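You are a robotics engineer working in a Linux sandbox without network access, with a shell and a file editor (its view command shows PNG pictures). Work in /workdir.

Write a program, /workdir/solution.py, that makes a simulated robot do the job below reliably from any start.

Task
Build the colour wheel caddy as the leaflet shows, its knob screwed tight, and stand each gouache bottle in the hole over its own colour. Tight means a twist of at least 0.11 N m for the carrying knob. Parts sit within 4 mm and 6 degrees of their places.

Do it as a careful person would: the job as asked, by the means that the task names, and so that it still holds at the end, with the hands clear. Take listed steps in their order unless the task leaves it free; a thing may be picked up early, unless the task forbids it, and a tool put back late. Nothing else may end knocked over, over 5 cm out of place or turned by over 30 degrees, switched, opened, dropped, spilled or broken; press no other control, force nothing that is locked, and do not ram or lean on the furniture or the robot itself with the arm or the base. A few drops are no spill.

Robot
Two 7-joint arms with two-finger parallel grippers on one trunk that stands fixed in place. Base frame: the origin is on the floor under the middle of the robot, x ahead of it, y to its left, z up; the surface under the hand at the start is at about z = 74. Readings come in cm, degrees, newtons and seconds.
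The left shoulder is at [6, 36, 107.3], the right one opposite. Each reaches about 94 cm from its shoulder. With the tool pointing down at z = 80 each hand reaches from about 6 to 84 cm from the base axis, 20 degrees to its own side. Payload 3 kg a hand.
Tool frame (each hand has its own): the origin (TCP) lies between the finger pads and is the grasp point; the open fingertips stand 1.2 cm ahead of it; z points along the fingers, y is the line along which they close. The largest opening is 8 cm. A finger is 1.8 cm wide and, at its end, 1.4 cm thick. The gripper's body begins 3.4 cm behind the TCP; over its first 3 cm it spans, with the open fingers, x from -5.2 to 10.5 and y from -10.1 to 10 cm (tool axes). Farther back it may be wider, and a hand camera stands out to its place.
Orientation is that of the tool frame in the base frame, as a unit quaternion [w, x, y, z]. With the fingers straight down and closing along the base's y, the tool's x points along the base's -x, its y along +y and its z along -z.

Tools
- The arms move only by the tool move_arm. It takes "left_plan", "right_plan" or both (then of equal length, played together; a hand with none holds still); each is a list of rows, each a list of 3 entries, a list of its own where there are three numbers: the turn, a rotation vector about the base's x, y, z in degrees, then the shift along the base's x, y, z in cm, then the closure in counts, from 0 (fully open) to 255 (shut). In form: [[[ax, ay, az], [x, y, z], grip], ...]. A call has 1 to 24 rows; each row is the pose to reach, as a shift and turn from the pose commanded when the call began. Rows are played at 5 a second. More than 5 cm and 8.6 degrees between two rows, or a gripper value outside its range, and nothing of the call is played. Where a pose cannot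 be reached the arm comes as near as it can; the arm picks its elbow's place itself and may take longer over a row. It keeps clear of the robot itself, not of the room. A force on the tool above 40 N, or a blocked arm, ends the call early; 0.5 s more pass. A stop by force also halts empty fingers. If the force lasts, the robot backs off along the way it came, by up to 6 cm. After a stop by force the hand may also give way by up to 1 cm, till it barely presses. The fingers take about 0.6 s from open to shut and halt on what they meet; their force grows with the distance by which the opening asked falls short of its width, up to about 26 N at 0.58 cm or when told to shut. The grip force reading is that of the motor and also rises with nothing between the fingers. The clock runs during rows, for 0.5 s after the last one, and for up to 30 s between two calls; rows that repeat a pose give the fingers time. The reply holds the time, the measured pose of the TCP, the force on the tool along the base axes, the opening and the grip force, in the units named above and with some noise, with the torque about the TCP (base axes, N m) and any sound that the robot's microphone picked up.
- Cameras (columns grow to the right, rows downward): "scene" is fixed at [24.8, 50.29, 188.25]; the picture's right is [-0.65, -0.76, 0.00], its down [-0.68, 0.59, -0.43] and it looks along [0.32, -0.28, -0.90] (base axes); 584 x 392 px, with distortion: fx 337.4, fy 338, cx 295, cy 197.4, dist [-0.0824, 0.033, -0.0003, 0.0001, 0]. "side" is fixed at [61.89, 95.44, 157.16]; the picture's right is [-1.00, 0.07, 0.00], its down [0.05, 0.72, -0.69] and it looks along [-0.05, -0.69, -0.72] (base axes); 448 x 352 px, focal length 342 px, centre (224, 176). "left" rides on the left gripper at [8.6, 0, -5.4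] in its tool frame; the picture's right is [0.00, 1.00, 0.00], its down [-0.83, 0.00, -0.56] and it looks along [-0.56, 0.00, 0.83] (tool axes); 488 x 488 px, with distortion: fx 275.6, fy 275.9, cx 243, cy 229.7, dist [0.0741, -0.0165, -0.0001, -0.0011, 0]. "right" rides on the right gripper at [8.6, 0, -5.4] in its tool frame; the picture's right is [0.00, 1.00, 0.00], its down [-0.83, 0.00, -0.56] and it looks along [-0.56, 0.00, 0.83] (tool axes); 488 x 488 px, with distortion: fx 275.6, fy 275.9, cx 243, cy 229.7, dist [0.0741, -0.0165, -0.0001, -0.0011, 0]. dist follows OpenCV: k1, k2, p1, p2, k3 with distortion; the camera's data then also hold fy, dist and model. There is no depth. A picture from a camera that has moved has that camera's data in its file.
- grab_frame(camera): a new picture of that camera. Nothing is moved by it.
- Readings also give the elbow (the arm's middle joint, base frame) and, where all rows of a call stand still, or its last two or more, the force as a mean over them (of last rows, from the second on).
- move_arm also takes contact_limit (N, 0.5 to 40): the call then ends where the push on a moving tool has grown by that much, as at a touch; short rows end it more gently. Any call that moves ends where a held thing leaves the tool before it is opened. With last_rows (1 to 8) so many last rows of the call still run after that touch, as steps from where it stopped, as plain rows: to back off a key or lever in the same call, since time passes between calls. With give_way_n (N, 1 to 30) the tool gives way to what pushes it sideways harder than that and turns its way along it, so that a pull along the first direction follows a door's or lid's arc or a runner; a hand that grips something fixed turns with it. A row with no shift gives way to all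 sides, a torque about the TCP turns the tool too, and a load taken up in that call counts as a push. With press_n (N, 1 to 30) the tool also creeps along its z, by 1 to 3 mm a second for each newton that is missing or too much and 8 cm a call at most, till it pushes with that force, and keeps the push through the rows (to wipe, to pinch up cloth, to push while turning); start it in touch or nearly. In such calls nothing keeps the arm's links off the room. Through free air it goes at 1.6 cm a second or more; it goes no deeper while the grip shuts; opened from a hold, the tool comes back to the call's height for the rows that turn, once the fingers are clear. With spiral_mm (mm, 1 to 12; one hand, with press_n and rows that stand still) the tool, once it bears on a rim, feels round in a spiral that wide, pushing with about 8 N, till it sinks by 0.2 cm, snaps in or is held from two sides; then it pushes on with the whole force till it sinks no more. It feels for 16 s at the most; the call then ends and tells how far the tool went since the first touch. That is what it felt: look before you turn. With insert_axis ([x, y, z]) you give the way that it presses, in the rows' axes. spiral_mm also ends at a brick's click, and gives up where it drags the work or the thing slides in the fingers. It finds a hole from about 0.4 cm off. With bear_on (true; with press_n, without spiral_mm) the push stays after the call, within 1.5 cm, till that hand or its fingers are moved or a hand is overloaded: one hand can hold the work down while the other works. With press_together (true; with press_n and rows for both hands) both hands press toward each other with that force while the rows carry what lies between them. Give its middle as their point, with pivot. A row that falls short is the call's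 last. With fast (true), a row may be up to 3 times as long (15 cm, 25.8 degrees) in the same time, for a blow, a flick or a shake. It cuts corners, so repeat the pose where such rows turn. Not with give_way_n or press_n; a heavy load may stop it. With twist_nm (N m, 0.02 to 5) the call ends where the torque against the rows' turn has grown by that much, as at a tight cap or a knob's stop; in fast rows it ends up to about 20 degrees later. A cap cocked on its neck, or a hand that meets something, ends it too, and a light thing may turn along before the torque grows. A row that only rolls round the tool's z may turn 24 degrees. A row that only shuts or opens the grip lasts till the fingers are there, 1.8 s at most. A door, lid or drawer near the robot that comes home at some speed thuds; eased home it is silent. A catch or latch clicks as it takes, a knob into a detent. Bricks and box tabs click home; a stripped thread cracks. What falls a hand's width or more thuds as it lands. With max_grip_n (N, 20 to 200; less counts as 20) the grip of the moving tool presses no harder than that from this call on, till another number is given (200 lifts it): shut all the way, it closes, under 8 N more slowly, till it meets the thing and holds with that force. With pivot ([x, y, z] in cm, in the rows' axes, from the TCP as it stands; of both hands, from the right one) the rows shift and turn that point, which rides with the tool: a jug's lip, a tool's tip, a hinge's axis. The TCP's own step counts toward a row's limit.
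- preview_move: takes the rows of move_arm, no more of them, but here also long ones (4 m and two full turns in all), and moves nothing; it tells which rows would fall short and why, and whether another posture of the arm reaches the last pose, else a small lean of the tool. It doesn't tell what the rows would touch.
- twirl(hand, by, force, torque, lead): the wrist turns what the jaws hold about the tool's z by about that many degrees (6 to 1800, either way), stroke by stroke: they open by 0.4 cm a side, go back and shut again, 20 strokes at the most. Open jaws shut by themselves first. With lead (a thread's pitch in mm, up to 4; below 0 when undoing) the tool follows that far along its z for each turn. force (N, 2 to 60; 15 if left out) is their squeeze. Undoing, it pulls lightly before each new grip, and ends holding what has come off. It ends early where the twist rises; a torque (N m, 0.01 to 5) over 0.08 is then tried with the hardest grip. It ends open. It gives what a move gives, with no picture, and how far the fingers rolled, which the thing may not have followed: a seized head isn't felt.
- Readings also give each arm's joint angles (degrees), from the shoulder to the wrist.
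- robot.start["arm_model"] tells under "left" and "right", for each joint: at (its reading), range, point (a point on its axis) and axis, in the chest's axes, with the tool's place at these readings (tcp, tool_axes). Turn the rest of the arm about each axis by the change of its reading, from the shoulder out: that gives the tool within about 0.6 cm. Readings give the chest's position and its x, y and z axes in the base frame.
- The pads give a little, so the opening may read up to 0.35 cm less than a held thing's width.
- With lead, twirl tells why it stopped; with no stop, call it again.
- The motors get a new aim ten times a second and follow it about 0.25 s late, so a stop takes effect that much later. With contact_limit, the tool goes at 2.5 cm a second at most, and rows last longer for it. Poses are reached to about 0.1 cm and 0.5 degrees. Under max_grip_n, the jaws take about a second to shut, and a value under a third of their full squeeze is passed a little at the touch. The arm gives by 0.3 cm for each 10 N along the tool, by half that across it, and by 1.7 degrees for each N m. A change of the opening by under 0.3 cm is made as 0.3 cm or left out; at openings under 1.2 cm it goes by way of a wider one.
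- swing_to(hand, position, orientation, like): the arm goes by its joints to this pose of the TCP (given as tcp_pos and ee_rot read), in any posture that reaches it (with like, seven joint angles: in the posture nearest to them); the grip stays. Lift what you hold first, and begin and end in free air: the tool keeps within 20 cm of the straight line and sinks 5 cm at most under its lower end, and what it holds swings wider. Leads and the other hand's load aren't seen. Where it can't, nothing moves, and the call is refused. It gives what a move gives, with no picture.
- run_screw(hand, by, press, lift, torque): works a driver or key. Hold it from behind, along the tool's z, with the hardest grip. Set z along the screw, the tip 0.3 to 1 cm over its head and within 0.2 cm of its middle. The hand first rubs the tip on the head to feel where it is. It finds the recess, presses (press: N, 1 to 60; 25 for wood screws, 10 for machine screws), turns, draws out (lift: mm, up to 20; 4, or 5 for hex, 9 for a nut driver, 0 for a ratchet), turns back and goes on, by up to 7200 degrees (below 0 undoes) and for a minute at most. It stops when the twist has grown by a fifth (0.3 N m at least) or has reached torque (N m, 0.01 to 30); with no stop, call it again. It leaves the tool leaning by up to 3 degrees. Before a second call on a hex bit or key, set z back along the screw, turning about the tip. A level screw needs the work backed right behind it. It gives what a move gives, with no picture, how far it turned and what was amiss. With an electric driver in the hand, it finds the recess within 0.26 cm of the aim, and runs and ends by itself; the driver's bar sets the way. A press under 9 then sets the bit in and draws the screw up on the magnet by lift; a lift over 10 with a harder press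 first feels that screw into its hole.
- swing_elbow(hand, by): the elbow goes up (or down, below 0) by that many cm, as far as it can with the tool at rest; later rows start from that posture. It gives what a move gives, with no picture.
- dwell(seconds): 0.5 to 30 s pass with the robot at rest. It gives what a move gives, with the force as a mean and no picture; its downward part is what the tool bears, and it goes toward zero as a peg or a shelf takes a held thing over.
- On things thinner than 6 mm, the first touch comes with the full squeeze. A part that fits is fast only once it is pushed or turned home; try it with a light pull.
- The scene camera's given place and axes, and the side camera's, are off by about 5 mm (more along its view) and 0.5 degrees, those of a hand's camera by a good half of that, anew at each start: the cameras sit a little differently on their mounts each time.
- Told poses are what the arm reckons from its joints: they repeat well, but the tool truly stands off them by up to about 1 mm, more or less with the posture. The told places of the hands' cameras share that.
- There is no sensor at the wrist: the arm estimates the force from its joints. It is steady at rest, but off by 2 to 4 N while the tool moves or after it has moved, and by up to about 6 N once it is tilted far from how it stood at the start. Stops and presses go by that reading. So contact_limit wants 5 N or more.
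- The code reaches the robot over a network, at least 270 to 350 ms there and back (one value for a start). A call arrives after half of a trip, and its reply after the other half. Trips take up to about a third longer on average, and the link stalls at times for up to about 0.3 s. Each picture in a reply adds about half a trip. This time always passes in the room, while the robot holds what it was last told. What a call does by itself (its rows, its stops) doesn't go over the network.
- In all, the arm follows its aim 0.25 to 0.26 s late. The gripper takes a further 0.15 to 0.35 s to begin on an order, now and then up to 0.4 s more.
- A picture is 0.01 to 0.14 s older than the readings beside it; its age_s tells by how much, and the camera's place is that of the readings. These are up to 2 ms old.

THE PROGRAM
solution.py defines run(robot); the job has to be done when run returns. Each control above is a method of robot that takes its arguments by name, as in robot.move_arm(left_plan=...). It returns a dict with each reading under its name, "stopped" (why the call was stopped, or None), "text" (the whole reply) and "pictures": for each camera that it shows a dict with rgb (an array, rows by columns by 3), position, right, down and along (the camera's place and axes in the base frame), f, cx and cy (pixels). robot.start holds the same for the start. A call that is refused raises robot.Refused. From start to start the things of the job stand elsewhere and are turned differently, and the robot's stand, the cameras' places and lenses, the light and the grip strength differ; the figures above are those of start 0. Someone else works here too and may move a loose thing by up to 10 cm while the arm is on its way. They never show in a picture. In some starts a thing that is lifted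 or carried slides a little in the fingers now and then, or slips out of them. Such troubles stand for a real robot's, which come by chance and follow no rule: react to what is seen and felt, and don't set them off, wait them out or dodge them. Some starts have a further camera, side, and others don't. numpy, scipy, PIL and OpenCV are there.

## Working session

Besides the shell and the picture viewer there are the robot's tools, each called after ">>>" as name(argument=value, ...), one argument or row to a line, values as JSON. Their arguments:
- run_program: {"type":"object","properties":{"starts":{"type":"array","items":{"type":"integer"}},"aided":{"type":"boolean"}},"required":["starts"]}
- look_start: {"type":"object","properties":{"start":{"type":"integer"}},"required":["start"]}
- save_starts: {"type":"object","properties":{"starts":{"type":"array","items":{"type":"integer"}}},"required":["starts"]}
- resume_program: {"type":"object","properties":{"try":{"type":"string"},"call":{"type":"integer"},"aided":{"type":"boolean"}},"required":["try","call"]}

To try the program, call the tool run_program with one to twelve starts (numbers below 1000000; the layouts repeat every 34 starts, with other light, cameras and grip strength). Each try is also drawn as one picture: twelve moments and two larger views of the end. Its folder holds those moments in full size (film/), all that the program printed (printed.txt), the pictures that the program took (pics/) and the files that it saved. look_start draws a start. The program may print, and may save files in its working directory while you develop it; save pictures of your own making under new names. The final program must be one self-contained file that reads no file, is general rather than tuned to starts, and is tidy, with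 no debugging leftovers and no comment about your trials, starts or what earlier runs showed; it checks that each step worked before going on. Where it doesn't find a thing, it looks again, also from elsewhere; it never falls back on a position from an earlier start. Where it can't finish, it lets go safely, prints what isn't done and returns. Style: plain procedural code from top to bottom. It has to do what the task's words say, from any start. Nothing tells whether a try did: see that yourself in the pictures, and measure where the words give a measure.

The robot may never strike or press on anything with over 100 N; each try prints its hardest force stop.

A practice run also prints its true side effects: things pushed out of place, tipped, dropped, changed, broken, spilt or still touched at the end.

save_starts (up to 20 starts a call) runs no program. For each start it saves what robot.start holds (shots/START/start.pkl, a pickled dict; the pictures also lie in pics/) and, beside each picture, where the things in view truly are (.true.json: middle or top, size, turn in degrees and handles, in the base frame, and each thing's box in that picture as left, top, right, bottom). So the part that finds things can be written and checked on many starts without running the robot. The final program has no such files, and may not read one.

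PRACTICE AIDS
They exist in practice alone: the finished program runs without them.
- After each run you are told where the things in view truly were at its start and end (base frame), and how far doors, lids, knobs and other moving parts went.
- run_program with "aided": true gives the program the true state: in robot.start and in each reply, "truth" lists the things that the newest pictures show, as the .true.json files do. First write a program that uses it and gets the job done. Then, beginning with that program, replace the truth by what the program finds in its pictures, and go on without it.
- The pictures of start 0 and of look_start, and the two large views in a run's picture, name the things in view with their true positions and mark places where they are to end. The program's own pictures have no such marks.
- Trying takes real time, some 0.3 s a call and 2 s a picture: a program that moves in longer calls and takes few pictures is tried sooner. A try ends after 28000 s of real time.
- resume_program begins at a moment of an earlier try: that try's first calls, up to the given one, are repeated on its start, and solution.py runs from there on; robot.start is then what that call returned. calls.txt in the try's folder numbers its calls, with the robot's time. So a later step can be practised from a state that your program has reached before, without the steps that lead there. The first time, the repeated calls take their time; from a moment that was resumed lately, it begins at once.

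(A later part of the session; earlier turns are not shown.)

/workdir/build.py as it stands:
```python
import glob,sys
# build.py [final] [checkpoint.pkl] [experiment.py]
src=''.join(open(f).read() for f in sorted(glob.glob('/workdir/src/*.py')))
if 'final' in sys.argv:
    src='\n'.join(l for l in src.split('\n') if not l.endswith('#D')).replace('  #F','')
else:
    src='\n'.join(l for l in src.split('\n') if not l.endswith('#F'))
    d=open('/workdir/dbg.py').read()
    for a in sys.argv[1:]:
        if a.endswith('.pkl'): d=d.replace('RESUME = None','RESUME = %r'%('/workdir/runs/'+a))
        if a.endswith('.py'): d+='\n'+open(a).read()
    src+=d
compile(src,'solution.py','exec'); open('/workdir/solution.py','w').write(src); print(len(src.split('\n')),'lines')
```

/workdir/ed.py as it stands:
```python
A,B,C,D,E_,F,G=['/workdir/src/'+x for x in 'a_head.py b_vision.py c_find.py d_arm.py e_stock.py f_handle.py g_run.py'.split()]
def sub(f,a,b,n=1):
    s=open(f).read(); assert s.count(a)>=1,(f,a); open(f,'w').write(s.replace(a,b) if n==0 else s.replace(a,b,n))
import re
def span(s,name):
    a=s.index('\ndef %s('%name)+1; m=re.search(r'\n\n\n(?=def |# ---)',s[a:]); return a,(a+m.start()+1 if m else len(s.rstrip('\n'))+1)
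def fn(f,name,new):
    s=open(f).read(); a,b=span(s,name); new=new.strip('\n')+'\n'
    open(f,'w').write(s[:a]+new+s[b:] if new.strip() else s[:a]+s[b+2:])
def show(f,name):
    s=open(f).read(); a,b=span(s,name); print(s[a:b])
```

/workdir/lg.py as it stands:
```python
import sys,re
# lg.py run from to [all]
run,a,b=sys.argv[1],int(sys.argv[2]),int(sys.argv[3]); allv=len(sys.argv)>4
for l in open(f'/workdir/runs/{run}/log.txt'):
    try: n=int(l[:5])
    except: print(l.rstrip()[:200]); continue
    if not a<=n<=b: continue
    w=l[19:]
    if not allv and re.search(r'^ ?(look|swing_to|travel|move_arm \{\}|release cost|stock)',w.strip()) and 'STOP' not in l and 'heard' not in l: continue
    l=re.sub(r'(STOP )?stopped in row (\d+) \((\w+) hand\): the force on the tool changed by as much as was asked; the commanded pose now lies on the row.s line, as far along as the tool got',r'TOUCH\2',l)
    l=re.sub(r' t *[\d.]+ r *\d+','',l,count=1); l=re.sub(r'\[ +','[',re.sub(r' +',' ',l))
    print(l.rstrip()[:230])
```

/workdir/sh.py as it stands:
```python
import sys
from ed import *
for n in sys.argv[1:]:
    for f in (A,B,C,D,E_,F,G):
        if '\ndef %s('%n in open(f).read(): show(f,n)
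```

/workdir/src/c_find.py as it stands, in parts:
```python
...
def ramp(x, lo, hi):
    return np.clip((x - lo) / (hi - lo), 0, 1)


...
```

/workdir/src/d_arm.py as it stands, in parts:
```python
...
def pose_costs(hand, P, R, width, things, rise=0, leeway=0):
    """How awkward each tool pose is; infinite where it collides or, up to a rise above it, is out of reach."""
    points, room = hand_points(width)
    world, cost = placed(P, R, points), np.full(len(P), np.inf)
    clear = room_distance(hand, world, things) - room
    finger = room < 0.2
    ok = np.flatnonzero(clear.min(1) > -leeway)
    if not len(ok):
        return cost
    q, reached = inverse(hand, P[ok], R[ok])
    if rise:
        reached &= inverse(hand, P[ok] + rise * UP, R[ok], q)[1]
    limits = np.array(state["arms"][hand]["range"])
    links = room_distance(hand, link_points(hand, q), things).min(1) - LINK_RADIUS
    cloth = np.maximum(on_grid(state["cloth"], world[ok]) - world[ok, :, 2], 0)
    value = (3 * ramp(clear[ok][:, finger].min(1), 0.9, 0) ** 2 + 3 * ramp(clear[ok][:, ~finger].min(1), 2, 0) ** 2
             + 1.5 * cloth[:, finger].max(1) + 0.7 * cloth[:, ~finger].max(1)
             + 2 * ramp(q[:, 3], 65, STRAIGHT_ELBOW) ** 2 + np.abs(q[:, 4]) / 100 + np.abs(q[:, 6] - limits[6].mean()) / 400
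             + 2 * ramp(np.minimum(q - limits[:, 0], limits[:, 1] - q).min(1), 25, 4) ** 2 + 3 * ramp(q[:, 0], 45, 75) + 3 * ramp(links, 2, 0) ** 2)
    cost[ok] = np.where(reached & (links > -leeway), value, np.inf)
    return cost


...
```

```bash
cd /workdir && cat > e.py <<'EOF'
from ed import *
sub(D,'''+ np.abs(q[:, 4]) / 100 + np.abs(q[:, 6] - limits[6].mean()) / 400''','''+ np.abs(q[:, 4]) / 100 + 3 * ramp(np.abs(q[:, 4]), 110, 140)
             + np.abs(q[:, 6] - limits[6].mean()) / 400 + 3 * ramp(q[:, 0], 45, 75)''')
sub(D,''' ** 2 + 3 * ramp(q[:, 0], 45, 75) + 3 * ramp(links''',''' ** 2 + 3 * ramp(links''')
EOF
python3 e.py; python3 sh.py pose_costs | tail -9; python3 build.py
```

```text
    cloth = np.maximum(on_grid(state["cloth"], world[ok]) - world[ok, :, 2], 0)
    value = (3 * ramp(clear[ok][:, finger].min(1), 0.9, 0) ** 2 + 3 * ramp(clear[ok][:, ~finger].min(1), 2, 0) ** 2
             + 1.5 * cloth[:, finger].max(1) + 0.7 * cloth[:, ~finger].max(1)
             + 2 * ramp(q[:, 3], 65, STRAIGHT_ELBOW) ** 2 + np.abs(q[:, 4]) / 100 + 3 * ramp(np.abs(q[:, 4]), 110, 140)
             + np.abs(q[:, 6] - limits[6].mean()) / 400 + 3 * ramp(q[:, 0], 45, 75)
             + 2 * ramp(np.minimum(q - limits[:, 0], limits[:, 1] - q).min(1), 25, 4) ** 2 + 3 * ramp(links, 2, 0) ** 2)
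    cost[ok] = np.where(reached & (links > -leeway), value, np.inf)
    return cost

2251 lines
```

>>> run_program(
  starts=[96,130,68,72,79,80,87,49,76,35,36,37],
  aided=true,
)

```text
start 96: the program ran to its end; ended at 1235 s after 680 calls; force stops 0; side effects: none; picture: runs/033_start96/film.png
truly, at the start (base frame, cm): colour wheel base middle [65.4, -4.9, 79.1], turned -95.0 degrees; spacer pillar middle [49.7, 37.0, 76.6], turned -99.0 degrees; spacer pillar middle [61.5, 36.6, 76.6], turned -32.0 degrees; spacer pillar middle [48.2, 18.6, 76.6], turned -155.0 degrees; spacer pillar middle [44.9, -17.2, 76.6], turned -29.0 degrees; guide plate middle [76.6, 25.0, 75.5], turned -6.0 degrees; red gouache bottle middle [64.9, -37.4, 79.3], turned 26.0 degrees; orange gouache bottle middle [69.4, -24.2, 79.3], turned -165.0 degrees; yellow gouache bottle middle [72.5, -35.2, 79.3], turned 62.0 degrees; green gouache bottle middle [61.7, -50.3, 75.4], turned -5.0 degrees; teal gouache bottle middle [61.2, -18.5, 79.3], turned 30.0 degrees; blue gouache bottle middle [82.2, -10.1, 79.3], turned 148.0 degrees; purple gouache bottle middle [80.9, -34.4, 79.3], turned -128.0 degrees; pink gouache bottle middle [64.9, -50.6, 76.1], turned 178.0 degrees; carrying knob middle [50.9, -28.9, 76.0], turned -79.0 degrees; caddy project board middle [67.4, -5.0, 74.7], turned -95.0 degrees
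truly, at the end (base frame, cm): colour wheel base middle [65.4, -4.9, 79.1], turned -95.0 degrees; spacer pillar middle [68.0, -2.7, 78.5], turned -54.0 degrees; spacer pillar middle [62.9, -7.0, 78.5], turned -86.0 degrees; spacer pillar middle [67.6, -7.4, 78.5], turned -108.0 degrees; spacer pillar middle [63.3, -2.3, 78.5], turned 46.0 degrees; guide plate middle [73.4, 11.0, 76.8], turned -6.0 degrees; red gouache bottle middle [64.9, -37.4, 79.3], turned 26.0 degrees; orange gouache bottle middle [69.4, -24.2, 79.3], turned -165.0 degrees; yellow gouache bottle middle [72.5, -35.2, 79.3], turned 62.0 degrees; green gouache bottle middle [61.7, -50.3, 75.4], turned -5.0 degrees; teal gouache bottle middle [61.2, -18.5, 79.3], turned 30.0 degrees; blue gouache bottle middle [82.2, -10.1, 79.3], turned 148.0 degrees; purple gouache bottle middle [80.9, -34.4, 79.3], turned -128.0 degrees; pink gouache bottle middle [64.9, -50.6, 76.1], turned 178.0 degrees; carrying knob middle [50.4, -29.1, 76.0], turned -137.0 degrees
Not done: plate, knob, green, yellow, orange, red, pink, purple, blue, teal, the knob's tightening
built 4 calls 680 real 1475

start 130: the program ran to its end; ended at 1571 s after 785 calls; force stops 0; side effects: none; picture: runs/033_start130/film.png
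truly, at the start (base frame, cm): colour wheel base middle [65.4, -4.9, 79.1], turned -95.0 degrees; spacer pillar middle [49.7, 37.0, 76.6], turned -99.0 degrees; spacer pillar middle [61.5, 36.6, 76.6], turned -32.0 degrees; spacer pillar middle [48.2, 18.6, 76.6], turned -155.0 degrees; spacer pillar middle [44.9, -17.2, 76.6], turned -29.0 degrees; guide plate middle [76.6, 25.0, 75.5], turned -6.0 degrees; red gouache bottle middle [64.9, -37.4, 79.3], turned 26.0 degrees; orange gouache bottle middle [69.4, -24.2, 79.3], turned -165.0 degrees; yellow gouache bottle middle [72.5, -35.2, 79.3], turned 62.0 degrees; green gouache bottle middle [61.7, -50.4, 75.4], turned -5.0 degrees; teal gouache bottle middle [61.2, -18.6, 79.3], turned 30.0 degrees; blue gouache bottle middle [82.2, -10.1, 79.3], turned 148.0 degrees; purple gouache bottle middle [80.9, -34.4, 79.3], turned -128.0 degrees; pink gouache bottle middle [64.9, -50.6, 76.1], turned 178.0 degrees; carrying knob middle [50.9, -29.0, 76.0], turned -79.0 degrees; painted t-shirt middle [68.1, -59.2, 76.7], its own corners (two of the hem, then the upper outer ends) [[68.5, -51.3, 73.9], [68.5, -58.7, 73.9], [58.0, -63.2, 73.9], [76.3, -54.3, 73.9]], the middle of its top edge [65.3, -67.3, 74.3], 20% lying open
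truly, at the end (base frame, cm): colour wheel base middle [65.5, -5.0, 79.1], turned -95.0 degrees; spacer pillar middle [63.4, -2.5, 78.5], turned 46.0 degrees; spacer pillar middle [63.0, -7.2, 78.5], turned -163.0 degrees; spacer pillar middle [68.1, -2.9, 78.5], turned -80.0 degrees; spacer pillar middle [67.7, -7.6, 78.5], turned -74.0 degrees; guide plate middle [65.6, -5.1, 81.5], turned -5.0 degrees; red gouache bottle middle [72.2, -5.7, 80.6], turned 157.0 degrees; orange gouache bottle middle [70.7, -0.7, 80.6], turned -125.0 degrees; yellow gouache bottle middle [66.1, 1.6, 80.6], turned 147.0 degrees; green gouache bottle middle [61.3, 0.1, 80.6], turned -134.0 degrees; teal gouache bottle middle [58.9, -4.4, 80.6], turned 54.0 degrees; blue gouache bottle middle [60.4, -9.3, 80.6], turned -158.0 degrees; purple gouache bottle middle [65.0, -11.7, 80.6], turned 2.0 degrees; pink gouache bottle middle [69.9, -10.2, 80.6], turned -94.0 degrees; carrying knob middle [65.5, -5.0, 85.8], turned -3.0 degrees
The caddy is built and filled.
built 14 calls 785 real 2351

start 68: the program ran to its end; ended at 1527 s after 815 calls; force stops 0; side effects: none; picture: runs/033_start68/film.png
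truly, at the start (base frame, cm): colour wheel base middle [62.1, 21.9, 79.4], turned 18.0 degrees; spacer pillar middle [35.8, 54.8, 76.8], turned 166.0 degrees; spacer pillar middle [41.1, 44.3, 76.8], turned -67.0 degrees; spacer pillar middle [32.6, 33.7, 76.8], turned 30.0 degrees; spacer pillar middle [44.1, 26.7, 74.8], turned 98.0 degrees; guide plate middle [66.3, 54.3, 75.7], turned -150.0 degrees; red gouache bottle middle [81.2, -5.7, 79.6], turned 145.0 degrees; orange gouache bottle middle [62.2, 5.6, 79.6], turned 154.0 degrees; yellow gouache bottle middle [65.2, -10.9, 79.6], turned 89.0 degrees; green gouache bottle middle [85.8, -18.5, 79.6], turned -27.0 degrees; teal gouache bottle middle [68.0, -28.1, 75.6], turned -175.0 degrees; blue gouache bottle middle [70.9, -0.8, 79.6], turned 101.0 degrees; purple gouache bottle middle [79.4, -11.9, 79.6], turned -36.0 degrees; pink gouache bottle middle [79.8, -26.4, 76.1], turned 15.0 degrees; carrying knob middle [59.3, -13.4, 76.2], turned 175.0 degrees; caddy project board middle [64.8, 18.9, 74.9], turned -84.0 degrees
truly, at the end (base frame, cm): colour wheel base middle [62.1, 21.9, 79.4], turned 21.0 degrees; spacer pillar middle [65.3, 20.5, 78.8], turned 122.0 degrees; spacer pillar middle [59.1, 23.3, 78.8], turned 74.0 degrees; spacer pillar middle [63.6, 25.0, 78.8], turned 55.0 degrees; spacer pillar middle [60.8, 18.8, 78.8], turned -47.0 degrees; guide plate middle [62.2, 21.9, 81.9], turned -159.0 degrees; red gouache bottle middle [59.8, 28.3, 80.9], turned 51.0 degrees; orange gouache bottle middle [56.0, 24.7, 80.9], turned 168.0 degrees; yellow gouache bottle middle [55.8, 19.5, 80.9], turned 79.0 degrees; green gouache bottle middle [59.3, 15.8, 80.9], turned 39.0 degrees; teal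 gouache bottle middle [64.6, 15.6, 80.9], turned 66.0 degrees; blue gouache bottle middle [68.4, 19.1, 80.9], turned 107.0 degrees; purple gouache bottle middle [68.4, 24.3, 80.9], turned -145.0 degrees; pink gouache bottle middle [64.9, 28.2, 80.9], turned -48.0 degrees; carrying knob middle [62.1, 21.9, 86.2], turned 66.0 degrees
The caddy is built and filled.
built 14 calls 815 real 2384

start 72: the program ran to its end; ended at 1422 s after 776 calls; force stops 0; side effects: none; picture: runs/033_start72/film.png
truly, at the start (base frame, cm): colour wheel base middle [71.2, -0.3, 79.1], turned -96.0 degrees; spacer pillar middle [61.4, 34.4, 77.2], turned 52.0 degrees; spacer pillar middle [53.0, 20.1, 76.7], turned -49.0 degrees; spacer pillar middle [57.4, 19.3, 76.7], turned -127.0 degrees; spacer pillar middle [56.1, 6.0, 76.7], turned 89.0 degrees; guide plate middle [78.0, 25.9, 75.6], turned 71.0 degrees; red gouache bottle middle [75.8, -44.4, 76.0], turned 11.0 degrees; orange gouache bottle middle [82.8, -16.0, 79.3], turned 41.0 degrees; yellow gouache bottle middle [76.5, -27.1, 79.3], turned -179.0 degrees; green gouache bottle middle [67.1, -34.9, 79.3], turned -46.0 degrees; teal gouache bottle middle [66.6, -17.7, 79.3], turned -96.0 degrees; blue gouache bottle middle [75.3, -18.2, 79.3], turned -105.0 degrees; purple gouache bottle middle [93.1, -32.1, 75.5], turned -95.0 degrees; pink gouache bottle middle [71.7, -26.1, 79.3], turned -108.0 degrees; carrying knob middle [58.2, -25.1, 76.1], turned 111.0 degrees; caddy project board middle [73.0, -0.5, 74.9], turned -96.0 degrees
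truly, at the end (base frame, cm): colour wheel base middle [69.4, -0.2, 79.1], turned -94.0 degrees; spacer pillar middle [67.3, 2.2, 78.5], turned 3.0 degrees; spacer pillar middle [71.8, 1.9, 78.5], turned -143.0 degrees; spacer pillar middle [71.5, -2.6, 78.5], turned -56.0 degrees; spacer pillar middle [66.9, -2.3, 78.5], turned 5.0 degrees; guide plate middle [69.4, -0.2, 81.4], turned -4.0 degrees; red gouache bottle middle [75.7, -0.7, 80.5], turned 104.0 degrees; orange gouache bottle middle [74.2, 4.0, 80.5], turned -23.0 degrees; yellow gouache bottle middle [69.8, 6.2, 80.5], turned -21.0 degrees; green gouache bottle middle [65.1, 4.6, 80.5], turned 114.0 degrees; teal gouache bottle middle [63.0, 0.2, 80.5], turned -85.0 degrees; blue gouache bottle middle [64.6, -4.4, 80.5], turned -104.0 degrees; purple gouache bottle middle [68.9, -6.6, 80.5], turned 62.0 degrees; pink gouache bottle middle [73.6, -5.0, 80.5], turned -67.0 degrees; carrying knob middle [69.4, -0.2, 85.5], turned -91.0 degrees
The caddy is built and filled.
built 14 calls 776 real 2083

start 79: the program ran to its end; ended at 1332 s after 714 calls; force stops 0; side effects: none; picture: runs/033_start79/film.png
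truly, at the start (base frame, cm): colour wheel base middle [64.3, 1.8, 79.4], turned -180.0 degrees; spacer pillar middle [40.5, 38.0, 76.8], turned 36.0 degrees; spacer pillar middle [47.3, 17.2, 76.8], turned 137.0 degrees; spacer pillar middle [55.9, 40.9, 74.8], turned 10.0 degrees; spacer pillar middle [44.7, 1.7, 76.8], turned 4.0 degrees; guide plate middle [70.3, 32.1, 75.7], turned 176.0 degrees; red gouache bottle middle [71.7, -47.4, 76.3], turned -9.0 degrees; orange gouache bottle middle [78.3, 9.1, 79.6], turned 69.0 degrees; yellow gouache bottle middle [63.5, -28.4, 79.6], turned -86.0 degrees; green gouache bottle middle [76.9, -40.6, 79.6], turned -95.0 degrees; teal gouache bottle middle [71.7, -35.7, 79.6], turned -127.0 degrees; blue gouache bottle middle [76.8, -22.3, 79.6], turned 124.0 degrees; purple gouache bottle middle [85.6, -32.6, 79.6], turned -149.0 degrees; pink gouache bottle middle [76.0, -27.7, 79.6], turned -8.0 degrees; carrying knob middle [47.9, -21.4, 75.6], turned 93.0 degrees; caddy project board middle [66.6, -1.7, 74.9], turned -86.0 degrees
truly, at the end (base frame, cm): colour wheel base middle [64.4, 1.9, 79.4], turned -179.0 degrees; spacer pillar middle [66.8, -0.5, 78.8], turned -28.0 degrees; spacer pillar middle [61.9, 4.2, 78.8], turned -31.0 degrees; spacer pillar middle [62.0, -0.6, 78.8], turned -28.0 degrees; spacer pillar middle [66.8, 4.4, 78.8], turned 96.0 degrees; guide plate middle [64.3, 1.8, 81.9], turned -178.0 degrees; red gouache bottle middle [64.5, -5.0, 80.9], turned 163.0 degrees; orange gouache bottle middle [69.3, -2.9, 80.9], turned 101.0 degrees; yellow gouache bottle middle [71.2, 2.1, 80.9], turned 35.0 degrees; green gouache bottle middle [69.0, 6.8, 80.9], turned -48.0 degrees; teal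 gouache bottle middle [64.2, 8.7, 80.9], turned -5.0 degrees; blue gouache bottle middle [59.4, 6.6, 80.9], turned -115.0 degrees; purple gouache bottle middle [57.5, 1.7, 80.9], turned -133.0 degrees; pink gouache bottle middle [59.7, -3.0, 80.9], turned 8.0 degrees; carrying knob middle [64.4, 1.9, 86.2], turned -164.0 degrees
The caddy is built and filled.
built 14 calls 714 real 2268

start 80: the program ran to its end; ended at 1787 s after 882 calls; force stops 0; side effects: none; picture: runs/033_start80/film.png
truly, at the start (base frame, cm): colour wheel base middle [70.6, 14.6, 80.0], turned -175.0 degrees; spacer pillar middle [54.5, 51.7, 77.6], turned 54.0 degrees; spacer pillar middle [39.9, 32.4, 77.6], turned 103.0 degrees; spacer pillar middle [39.9, 40.2, 77.6], turned 80.0 degrees; spacer pillar middle [47.7, 12.8, 77.6], turned 137.0 degrees; guide plate middle [67.6, 40.7, 76.5], turned 89.0 degrees; red gouache bottle middle [74.7, -27.3, 79.6], turned 38.0 degrees; orange gouache bottle middle [75.1, -3.5, 80.2], turned 128.0 degrees; yellow gouache bottle middle [74.7, -21.0, 80.2], turned 164.0 degrees; green gouache bottle middle [65.7, -18.6, 80.2], turned -117.0 degrees; teal gouache bottle middle [81.8, -16.2, 80.2], turned 175.0 degrees; blue gouache bottle middle [62.6, -3.7, 80.2], turned -144.0 degrees; purple gouache bottle middle [62.0, -32.1, 76.4], turned -177.0 degrees; pink gouache bottle middle [88.5, -17.7, 79.6], turned -28.0 degrees; carrying knob middle [55.1, -10.5, 77.0], turned 56.0 degrees; painted t-shirt middle [71.8, -41.0, 78.1], its own corners (two of the hem, then the upper outer ends) [[71.2, -33.1, 75.1], [72.2, -40.3, 75.1], [62.0, -46.0, 75.0], [79.4, -35.4, 75.0]], the middle of its top edge [69.6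, -49.4, 75.4], 20% lying open
truly, at the end (base frame, cm): colour wheel base middle [67.8, 14.5, 80.0], turned -176.0 degrees; spacer pillar middle [70.3, 12.5, 79.4], turned -26.0 degrees; spacer pillar middle [69.9, 17.0, 79.4], turned 115.0 degrees; spacer pillar middle [65.8, 12.1, 79.4], turned -25.0 degrees; spacer pillar middle [65.4, 16.6, 79.4], turned -13.0 degrees; guide plate middle [67.9, 14.5, 82.4], turned 5.0 degrees; red gouache bottle middle [68.4, 8.1, 81.4], turned 58.0 degrees; orange gouache bottle middle [72.7, 10.4, 81.4], turned -89.0 degrees; yellow gouache bottle middle [74.3, 15.0, 81.4], turned -160.0 degrees; green gouache bottle middle [72.0, 19.5, 81.4], turned 112.0 degrees; teal gouache bottle middle [67.4, 20.9, 81.4], turned -151.0 degrees; blue gouache bottle middle [63.0, 18.7, 81.4], turned -113.0 degrees; purple gouache bottle middle [61.4, 14.0, 81.4], turned -6.0 degrees; pink gouache bottle middle [63.6, 9.7, 81.4], turned -29.0 degrees; carrying knob middle [67.8, 14.5, 86.5], turned -160.0 degrees
The caddy is built and filled.
built 14 calls 882 real 2433

start 87: the program ran to its end; ended at 1049 s after 436 calls; force stops 0; side effects: none; picture: runs/033_start87/film.png
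truly, at the start (base frame, cm): colour wheel base middle [65.8, 22.5, 78.6], turned 92.0 degrees; spacer pillar middle [44.4, 45.1, 76.0], turned 55.0 degrees; spacer pillar middle [51.4, 33.8, 76.6], turned -26.0 degrees; spacer pillar middle [49.5, 42.6, 76.6], turned 119.0 degrees; spacer pillar middle [60.9, 1.0, 76.6], turned -24.0 degrees; guide plate middle [68.2, 51.6, 74.9], turned 20.0 degrees; red gouache bottle middle [92.5, -19.6, 74.8], turned 93.0 degrees; orange gouache bottle middle [80.8, 15.2, 78.8], turned -42.0 degrees; yellow gouache bottle middle [91.7, -10.9, 74.8], turned 92.0 degrees; green gouache bottle middle [79.8, -31.8, 75.3], turned -85.0 degrees; teal gouache bottle middle [69.0, -7.4, 78.8], turned 113.0 degrees; blue gouache bottle middle [79.5, 2.7, 78.8], turned 5.0 degrees; purple gouache bottle middle [78.6, -6.9, 78.8], turned -89.0 degrees; pink gouache bottle middle [65.3, -20.5, 78.8], turned -23.0 degrees; carrying knob middle [44.0, -7.5, 74.8], turned -16.0 degrees; painted t-shirt middle [75.5, -38.7, 76.2], its own corners (two of the hem, then the upper outer ends) [[74.5, -30.7, 73.3], [75.7, -37.9, 73.3], [65.7, -44.0, 73.3], [82.8, -32.8, 73.3]], the middle of its top edge [73.5, -47.1, 73.7], 21% lying open
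truly, at the end (base frame, cm): colour wheel base middle [65.8, 22.5, 78.6], turned 92.0 degrees; spacer pillar middle [63.5, 20.0, 78.0], turned -54.0 degrees; spacer pillar middle [68.3, 20.2, 78.0], turned -50.0 degrees; spacer pillar middle [68.2, 25.0, 78.0], turned 141.0 degrees; spacer pillar middle [63.4, 24.8, 78.0], turned -12.0 degrees; guide plate middle [65.8, 22.5, 81.1], turned 2.0 degrees; red gouache bottle middle [92.5, -19.6, 74.8], turned 93.0 degrees; orange gouache bottle middle [80.8, 15.2, 78.8], turned -43.0 degrees; yellow gouache bottle middle [91.7, -10.9, 74.8], turned 92.0 degrees; green gouache bottle middle [79.8, -31.8, 75.3], turned -85.0 degrees; teal gouache bottle middle [69.0, -7.4, 78.8], turned 113.0 degrees; blue gouache bottle middle [79.5, 2.7, 78.8], turned 5.0 degrees; purple gouache bottle middle [78.6, -6.9, 78.8], turned -89.0 degrees; pink gouache bottle middle [65.3, -20.5, 78.8], turned -23.0 degrees; carrying knob middle [32.2, -12.3, 76.4], turned -23.0 degrees
Not done: knob, green, yellow, orange, red, pink, purple, blue, teal, the knob's tightening
built 5 calls 436 real 1395

start 49: the program ran to its end; ended at 1536 s after 793 calls; force stops 0; side effects: none; picture: runs/033_start49/film.png
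truly, at the start (base frame, cm): colour wheel base middle [65.5, -4.4, 78.4], turned -81.0 degrees; spacer pillar middle [46.9, 32.4, 73.9], turned 91.0 degrees; spacer pillar middle [41.6, 16.9, 75.9], turned 170.0 degrees; spacer pillar middle [58.2, 23.8, 76.4], turned -152.0 degrees; spacer pillar middle [50.1, 14.5, 75.9], turned 175.0 degrees; guide plate middle [69.5, 25.4, 74.8], turned -86.0 degrees; red gouache bottle middle [71.8, -22.1, 78.6], turned -31.0 degrees; orange gouache bottle middle [85.0, -6.9, 78.6], turned -17.0 degrees; yellow gouache bottle middle [79.9, -33.1, 78.6], turned -179.0 degrees; green gouache bottle middle [68.1, -34.7, 78.6], turned -132.0 degrees; teal gouache bottle middle [80.3, -26.9, 78.6], turned -68.0 degrees; blue gouache bottle middle [81.1, 7.5, 78.6], turned -98.0 degrees; purple gouache bottle middle [87.3, -40.0, 78.0], turned 88.0 degrees; pink gouache bottle middle [75.2, -40.7, 78.0], turned 168.0 degrees; carrying knob middle [56.4, -26.1, 75.3], turned 90.0 degrees
truly, at the end (base frame, cm): colour wheel base middle [65.5, -4.3, 78.4], turned -80.0 degrees; spacer pillar middle [68.2, -6.2, 77.8], turned 71.0 degrees; spacer pillar middle [63.6, -7.0, 77.8], turned 141.0 degrees; spacer pillar middle [62.9, -2.5, 77.8], turned -157.0 degrees; spacer pillar middle [67.4, -1.7, 77.8], turned -114.0 degrees; guide plate middle [65.5, -4.4, 80.7], turned -79.0 degrees; red gouache bottle middle [71.9, -3.2, 79.8], turned -37.0 degrees; orange gouache bottle middle [69.3, 1.0, 79.8], turned -132.0 degrees; yellow gouache bottle middle [64.3, 2.1, 79.8], turned -169.0 degrees; green gouache bottle middle [60.1, -0.7, 79.8], turned 58.0 degrees; teal gouache bottle middle [59.1, -5.5, 79.8], turned -59.0 degrees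; blue gouache bottle middle [61.8, -9.8, 79.8], turned -3.0 degrees; purple gouache bottle middle [66.7, -10.8, 79.8], turned 142.0 degrees; pink gouache bottle middle [70.9, -8.1, 79.8], turned 17.0 degrees; carrying knob middle [65.5, -4.3, 84.9], turned -123.0 degrees
The caddy is built and filled.
built 14 calls 793 real 2177

start 76: the program ran to its end; ended at 1593 s after 805 calls; force stops 0; side effects: none; picture: runs/033_start76/film.png
truly, at the start (base frame, cm): colour wheel base middle [75.0, 2.0, 78.8], turned 84.0 degrees; spacer pillar middle [58.7, 48.1, 76.3], turned -147.0 degrees; spacer pillar middle [62.0, 27.7, 76.9], turned 108.0 degrees; spacer pillar middle [69.6, 38.0, 76.9], turned -34.0 degrees; spacer pillar middle [54.5, 13.1, 76.3], turned 88.0 degrees; guide plate middle [85.3, 33.5, 75.3], turned 177.0 degrees; red gouache bottle middle [80.9, -23.1, 79.0], turned -10.0 degrees; orange gouache bottle middle [91.1, 5.4, 79.0], turned -135.0 degrees; yellow gouache bottle middle [86.3, -29.5, 79.0], turned -49.0 degrees; green gouache bottle middle [92.0, -42.3, 75.2], turned 1.0 degrees; teal gouache bottle middle [80.5, -29.3, 79.0], turned -140.0 degrees; blue gouache bottle middle [74.4, -16.8, 79.0], turned -7.0 degrees; purple gouache bottle middle [68.9, -18.1, 79.0], turned 167.0 degrees; pink gouache bottle middle [69.3, -30.5, 79.0], turned -10.0 degrees; carrying knob middle [59.9, -17.8, 75.8], turned -30.0 degrees; caddy project board middle [75.3, 3.7, 74.5], turned -95.0 degrees
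truly, at the end (base frame, cm): colour wheel base middle [75.0, 2.1, 78.8], turned 92.0 degrees; spacer pillar middle [72.8, -0.3, 78.2], turned 98.0 degrees; spacer pillar middle [77.3, -0.1, 78.2], turned 167.0 degrees; spacer pillar middle [77.2, 4.4, 78.2], turned 29.0 degrees; spacer pillar middle [72.6, 4.3, 78.2], turned 131.0 degrees; guide plate middle [75.0, 2.1, 81.1], turned 92.0 degrees; red gouache bottle middle [68.5, 1.9, 80.2], turned 20.0 degrees; orange gouache bottle middle [70.5, -2.6, 80.2], turned 19.0 degrees; yellow gouache bottle middle [75.2, -4.4, 80.2], turned 43.0 degrees; green gouache bottle middle [79.6, -2.3, 80.2], turned -34.0 degrees; teal gouache bottle middle [81.4, 2.3, 80.2], turned -34.0 degrees; blue gouache bottle middle [79.4, 6.8, 80.2], turned -95.0 degrees; purple gouache bottle middle [74.7, 8.5, 80.2], turned 107.0 degrees; pink gouache bottle middle [70.3, 6.5, 80.2], turned 22.0 degrees; carrying knob middle [75.0, 2.1, 85.3], turned 65.0 degrees
The caddy is built and filled.
built 14 calls 805 real 2270

start 35: the program ran to its end; ended at 1346 s after 724 calls; force stops 0; side effects: none; picture: runs/033_start35/film.png
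truly, at the start (base frame, cm): colour wheel base middle [72.5, 5.0, 79.3], turned 90.0 degrees; spacer pillar middle [67.5, 38.0, 77.3], turned -137.0 degrees; spacer pillar middle [52.1, 31.2, 76.7], turned -10.0 degrees; spacer pillar middle [55.7, 28.0, 76.7], turned -76.0 degrees; spacer pillar middle [53.2, -2.9, 76.7], turned -78.0 degrees; guide plate middle [82.5, 28.6, 75.6], turned 162.0 degrees; red gouache bottle middle [86.8, -35.3, 79.5], turned -137.0 degrees; orange gouache bottle middle [86.8, -1.9, 79.5], turned 78.0 degrees; yellow gouache bottle middle [68.8, -36.9, 79.5], turned 35.0 degrees; green gouache bottle middle [75.8, -29.8, 79.5], turned 58.0 degrees; teal gouache bottle middle [67.5, -28.4, 79.5], turned -121.0 degrees; blue gouache bottle middle [72.8, -13.3, 79.5], turned 80.0 degrees; purple gouache bottle middle [83.8, -23.1, 79.5], turned -110.0 degrees; pink gouache bottle middle [73.0, -22.7, 79.5], turned 104.0 degrees; carrying knob middle [49.6, -22.5, 75.5], turned 121.0 degrees; painted t-shirt middle [74.1, -52.9, 77.1], its own corners (two of the hem, then the upper outer ends) [[74.4, -45.0, 74.1], [74.6, -52.2, 74.1], [63.9, -56.8, 74.0], [82.3, -48.2, 74.0]], the middle of its top edge [71.1, -61.0, 74.4], 20% lying open
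truly, at the end (base frame, cm): colour wheel base middle [72.5, 5.1, 79.3], turned 92.0 degrees; spacer pillar middle [75.0, 2.8, 78.7], turned 135.0 degrees; spacer pillar middle [70.0, 7.4, 78.7], turned 163.0 degrees; spacer pillar middle [70.2, 2.6, 78.7], turned -169.0 degrees; spacer pillar middle [74.8, 7.5, 78.7], turned -131.0 degrees; guide plate middle [72.5, 5.0, 81.8], turned 92.0 degrees; red gouache bottle middle [65.7, 4.8, 80.8], turned -105.0 degrees; orange gouache bottle middle [67.9, 0.1, 80.8], turned 79.0 degrees; yellow gouache bottle middle [72.8, -1.7, 80.8], turned 66.0 degrees; green gouache bottle middle [77.5, 0.4, 80.8], turned 154.0 degrees; teal gouache bottle middle [79.3, 5.4, 80.8], turned -135.0 degrees; blue gouache bottle middle [77.1, 10.0, 80.8], turned 37.0 degrees; purple gouache bottle middle [72.2, 11.9, 80.8], turned -152.0 degrees; pink gouache bottle middle [67.6, 9.6, 80.8], turned 137.0 degrees; carrying knob middle [72.5, 5.1, 86.1], turned -146.0 degrees
The caddy is built and filled.
built 14 calls 724 real 2096

start 36: the program ran to its end; ended at 1652 s after 878 calls; force stops 0; side effects: none; picture: runs/033_start36/film.png
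truly, at the start (base frame, cm): colour wheel base middle [64.7, 4.7, 79.1], turned 89.0 degrees; spacer pillar middle [49.1, 42.1, 77.2], turned -1.0 degrees; spacer pillar middle [46.7, 29.3, 76.7], turned 66.0 degrees; spacer pillar middle [47.1, 35.5, 76.7], turned -150.0 degrees; spacer pillar middle [46.7, 0.6, 76.7], turned -66.0 degrees; guide plate middle [68.3, 45.0, 75.7], turned -108.0 degrees; red gouache bottle middle [64.3, -12.8, 79.3], turned -65.0 degrees; orange gouache bottle middle [79.8, 1.9, 79.3], turned -33.0 degrees; yellow gouache bottle middle [89.1, -25.0, 75.6], turned -86.0 degrees; green gouache bottle middle [81.2, -12.0, 79.3], turned -81.0 degrees; teal gouache bottle middle [70.7, -28.6, 78.7], turned 22.0 degrees; blue gouache bottle middle [80.0, 9.5, 79.3], turned 170.0 degrees; purple gouache bottle middle [76.4, -14.7, 79.3], turned 167.0 degrees; pink gouache bottle middle [83.4, -28.1, 78.7], turned -87.0 degrees; carrying knob middle [57.0, -34.7, 75.6], turned -161.0 degrees; caddy project board middle [65.6, 11.7, 74.9], turned -86.0 degrees
truly, at the end (base frame, cm): colour wheel base middle [65.3, 4.7, 79.1], turned 87.0 degrees; spacer pillar middle [67.4, 2.4, 78.5], turned -48.0 degrees; spacer pillar middle [63.0, 2.6, 78.5], turned -22.0 degrees; spacer pillar middle [67.7, 6.8, 78.5], turned -138.0 degrees; spacer pillar middle [63.3, 7.0, 78.5], turned -39.0 degrees; guide plate middle [65.4, 4.7, 81.4], turned 177.0 degrees; red gouache bottle middle [59.0, 5.0, 80.5], turned -52.0 degrees; orange gouache bottle middle [60.7, 0.5, 80.5], turned 24.0 degrees; yellow gouache bottle middle [65.1, -1.6, 80.5], turned -88.0 degrees; green gouache bottle middle [69.6, 0.0, 80.5], turned -53.0 degrees; teal gouache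 bottle middle [71.7, 4.4, 80.5], turned 18.0 degrees; blue gouache bottle middle [70.0, 8.9, 80.5], turned 94.0 degrees; purple gouache bottle middle [65.6, 11.0, 80.5], turned 149.0 degrees; pink gouache bottle middle [61.1, 9.4, 80.5], turned 31.0 degrees; carrying knob middle [65.3, 4.7, 85.4], turned 28.0 degrees
The caddy is built and filled.
built 14 calls 878 real 2330

start 37: the program ran to its end; ended at 1247 s after 636 calls; force stops 0; side effects: none; picture: runs/033_start37/film.png
truly, at the start (base frame, cm): colour wheel base middle [69.0, 5.4, 80.0], turned -91.0 degrees; spacer pillar middle [57.9, 46.4, 77.3], turned 157.0 degrees; spacer pillar middle [54.9, 35.8, 77.9], turned 1.0 degrees; spacer pillar middle [62.9, 45.3, 77.9], turned -111.0 degrees; spacer pillar middle [49.4, 9.9, 77.3], turned -25.0 degrees; guide plate middle [75.0, 27.6, 76.2], turned 100.0 degrees; red gouache bottle middle [72.7, -32.9, 80.1], turned -31.0 degrees; orange gouache bottle middle [84.2, 3.9, 80.1], turned 119.0 degrees; yellow gouache bottle middle [73.6, -27.3, 80.1], turned -165.0 degrees; green gouache bottle middle [66.2, -33.2, 80.1], turned -105.0 degrees; teal gouache bottle middle [65.7, -27.3, 80.1], turned 116.0 degrees; blue gouache bottle middle [85.9, -7.6, 80.1], turned -162.0 degrees; purple gouache bottle middle [79.8, -27.8, 80.1], turned -167.0 degrees; pink gouache bottle middle [82.5, -34.3, 80.1], turned -63.0 degrees; carrying knob middle [53.0, -16.0, 76.6], turned 122.0 degrees; caddy project board middle [71.0, 5.4, 75.4], turned -91.0 degrees
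truly, at the end (base frame, cm): colour wheel base middle [69.1, 5.3, 80.0], turned -90.0 degrees; spacer pillar middle [71.4, 2.9, 79.3], turned 57.0 degrees; spacer pillar middle [66.7, 7.8, 79.3], turned 136.0 degrees; spacer pillar middle [71.5, 7.7, 79.3], turned -87.0 degrees; spacer pillar middle [66.6, 2.9, 79.3], turned -111.0 degrees; guide plate middle [69.0, 5.4, 82.4], turned 90.0 degrees; red gouache bottle middle [75.9, 5.3, 81.4], turned -22.0 degrees; orange gouache bottle middle [73.9, 10.0, 81.4], turned 24.0 degrees; yellow gouache bottle middle [69.1, 12.2, 81.4], turned -75.0 degrees; green gouache bottle middle [64.2, 10.2, 81.4], turned 28.0 degrees; teal gouache bottle middle [62.2, 5.4, 81.4], turned 145.0 degrees; blue gouache bottle middle [64.2, 0.5, 81.4], turned -147.0 degrees; purple gouache bottle middle [69.0, -1.5, 81.4], turned -137.0 degrees; pink gouache bottle middle [73.9, 0.5, 81.4], turned 51.0 degrees; carrying knob middle [69.0, 5.3, 86.8], turned 142.0 degrees
The caddy is built and filled.
built 14 calls 636 real 1825
```

```bash
cd /workdir && ls runs | grep '^033' && cat mis.sh sm.sh && ./mis.sh 033 200
```

```text
033_start130
033_start35
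033_start36
033_start37
033_start49
033_start68
033_start72
033_start76
033_start79
033_start80
033_start87
033_start96
#!/bin/bash
for r in runs/$1_*; do echo == $r; grep -E "MISHAP|NOT SEATED|passed its limit|leant|REFUSED|roll aside|carried|SLID" $r/log.txt | sed -E 's/ t *[0-9.]+ r *[0-9]+//; s/the (left|right) hand was stopped in row [0-9]+ \((left|right) hand\): //; s/; the commanded.*//; s/ at call.*//' | cut -c1-${2:-140}; done
#!/bin/bash
python3 lg.py $1 ${2:-0} ${3:-9999} | grep -E "PLAN|MISHAP|feel|SLID|NOT SEAT|STOP|heard" | grep -v "torque grew" | sed -e 's/ tool \[.*//' | cut -c1-${4:-170}
== runs/033_start130
 482 PLAN roll aside bottle green [ 61.77 -50.43  75.18] {'cost': (-8.762708257408809), 'hand': 'right', 'P': ([ 61.89, -48.86,  77.98]), 'shift': ([-3.99,  0.3 , -0.  ]), 'bite': (0.07783961112747306
== runs/033_start35
 218 hold plate SLID 0.62 [-0.01  0.    0.5 ] turn [-0.23 -0.12  1.83] score 0.88/0.95 gain 0.73/-0.70 TRUE[guide e[0.04 0.01 0.46] tilt 0.1/0]
 407 MISHAP the right arm's swing was stopped (stopped (right hand): the held thing left the tool
 667 hold bottle SLID 0.48 [0.17 0.03 0.37] turn [-0.16 -1.53  0.1 ] score 0.69/0.67 gain 0.44/-0.23 TRUE[teal e[-0.09 -0.02  0.44] tilt 0.2/0]
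== runs/033_start36
 310 MISHAP the plate does not go in
 354 hold plate SLID 0.55 [-0.01  0.    0.21] turn [-0.02 -0.17 -3.19] score 0.86/0.94 gain 0.71/-0.66 TRUE[guide e[-0.03 -0.03  0.19] tilt 0.1/0]
 672 hold bottle SLID 0.27 [-0.25 -0.02  0.07] turn [ 0.06 -0.17  0.23] score 0.60/0.57 gain 0.37/-0.23 TRUE[yellow e[-0.11  0.03  0.26] tilt 0.2/0]
 824 MISHAP the held thing left the tool
== runs/033_start37
== runs/033_start49
 166 hold pillar SLID 0.09 [ 0.   -0.   -0.02] turn [0.06 1.61 0.03] score 0.68/0.73 gain 0.32/-0.30 TRUE[spacer e[-0.01 -0.04 -0.01] tilt 0.1/2]
 270 hold knob SLID 0.15 [ 0.06  0.05 -0.04] turn [ 0.02 -1.64  0.06] score 0.59/0.37 gain 0.41/-0.11 TRUE[carrying e[-0.02 -0.15  0.12] tilt 0.2/3]
 550 MISHAP the right arm's swing was stopped (stopped (right hand): the held thing left the tool
 674 MISHAP the held thing left the tool
== runs/033_start68
== runs/033_start72
  86 carried [-2.   -0.04  0.  ] [-1.97 -0.04  0.  ]
 395 REFUSED [ 4. 49. -0. 53. 11. 95. 33.] [ 38.  46.  -0.  61. -21.  74. -84.] [4.4, 48.9, -0.9, 53.0, 11.5, 95.3, 32.8]
== runs/033_start76
  84 carried [-3.95  1.99 -0.  ] [-3.93  1.95  0.  ]
 516 PLAN roll aside bottle green [ 92.   -42.36  75.06] {'cost': (-8.013622994663523), 'hand': 'right', 'P': ([ 93.18, -40.82,  77.76]), 'shift': ([-4.  , -0.07, -0.  ]), 'bite': (0.2858953128042856)
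 787 carried [ 3.9  -2.03  0.  ] [ 3.91 -1.98  0.03]
== runs/033_start79
== runs/033_start80
  94 carried [-2.98 -0.03  0.  ] [-2.98 -0.01  0.04]
 154 hold pillar SLID 0.09 [ 0.05 -0.01  0.05] turn [-0.  -0.5 -0. ] score 0.77/0.65 gain 0.44/-0.30 TRUE[spacer e[0.1  0.08 0.  ] tilt 0.4/0]
 537 MISHAP the held thing left the tool
 722 MISHAP the held thing left the tool
 794 MISHAP the right arm's swing was stopped (stopped (right hand): the held thing left the tool
 855 hold bottle SLID 1.78 [-1.    0.01  1.42] turn [-0.26 -1.25 -0.15] score 0.67/0.63 gain 0.37/-0.25 TRUE[purple e[-0.06 -0.01  1.87] tilt 0.3/0]
== runs/033_start87
  99 hold pillar SLID 0.09 [-0.03 -0.01  0.08] turn [ 0.01 -0.24  0.01] score 0.72/0.72 gain 0.32/-0.34 TRUE[spacer e[-0.    0.06  0.26] tilt 0.1/0]
 192 MISHAP the held thing left the tool
 326 MISHAP the held thing left the tool
 350 MISHAP there is no way to bring the knob to its place
 365 MISHAP there is no way to bring the knob to its place
 379 MISHAP there is no way to bring the knob to its place
 393 MISHAP there is no way to bring the knob to its place
 407 MISHAP there is no way to bring the knob to its place
 421 MISHAP there is no way to bring the knob to its place
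== runs/033_start96
 128 MISHAP the left arm's swing was stopped (stopped (left hand): the held thing left the tool
 207 MISHAP the held thing left the tool
 311 MISHAP the left arm's swing was stopped (stopped (left hand): the held thing left the tool
```

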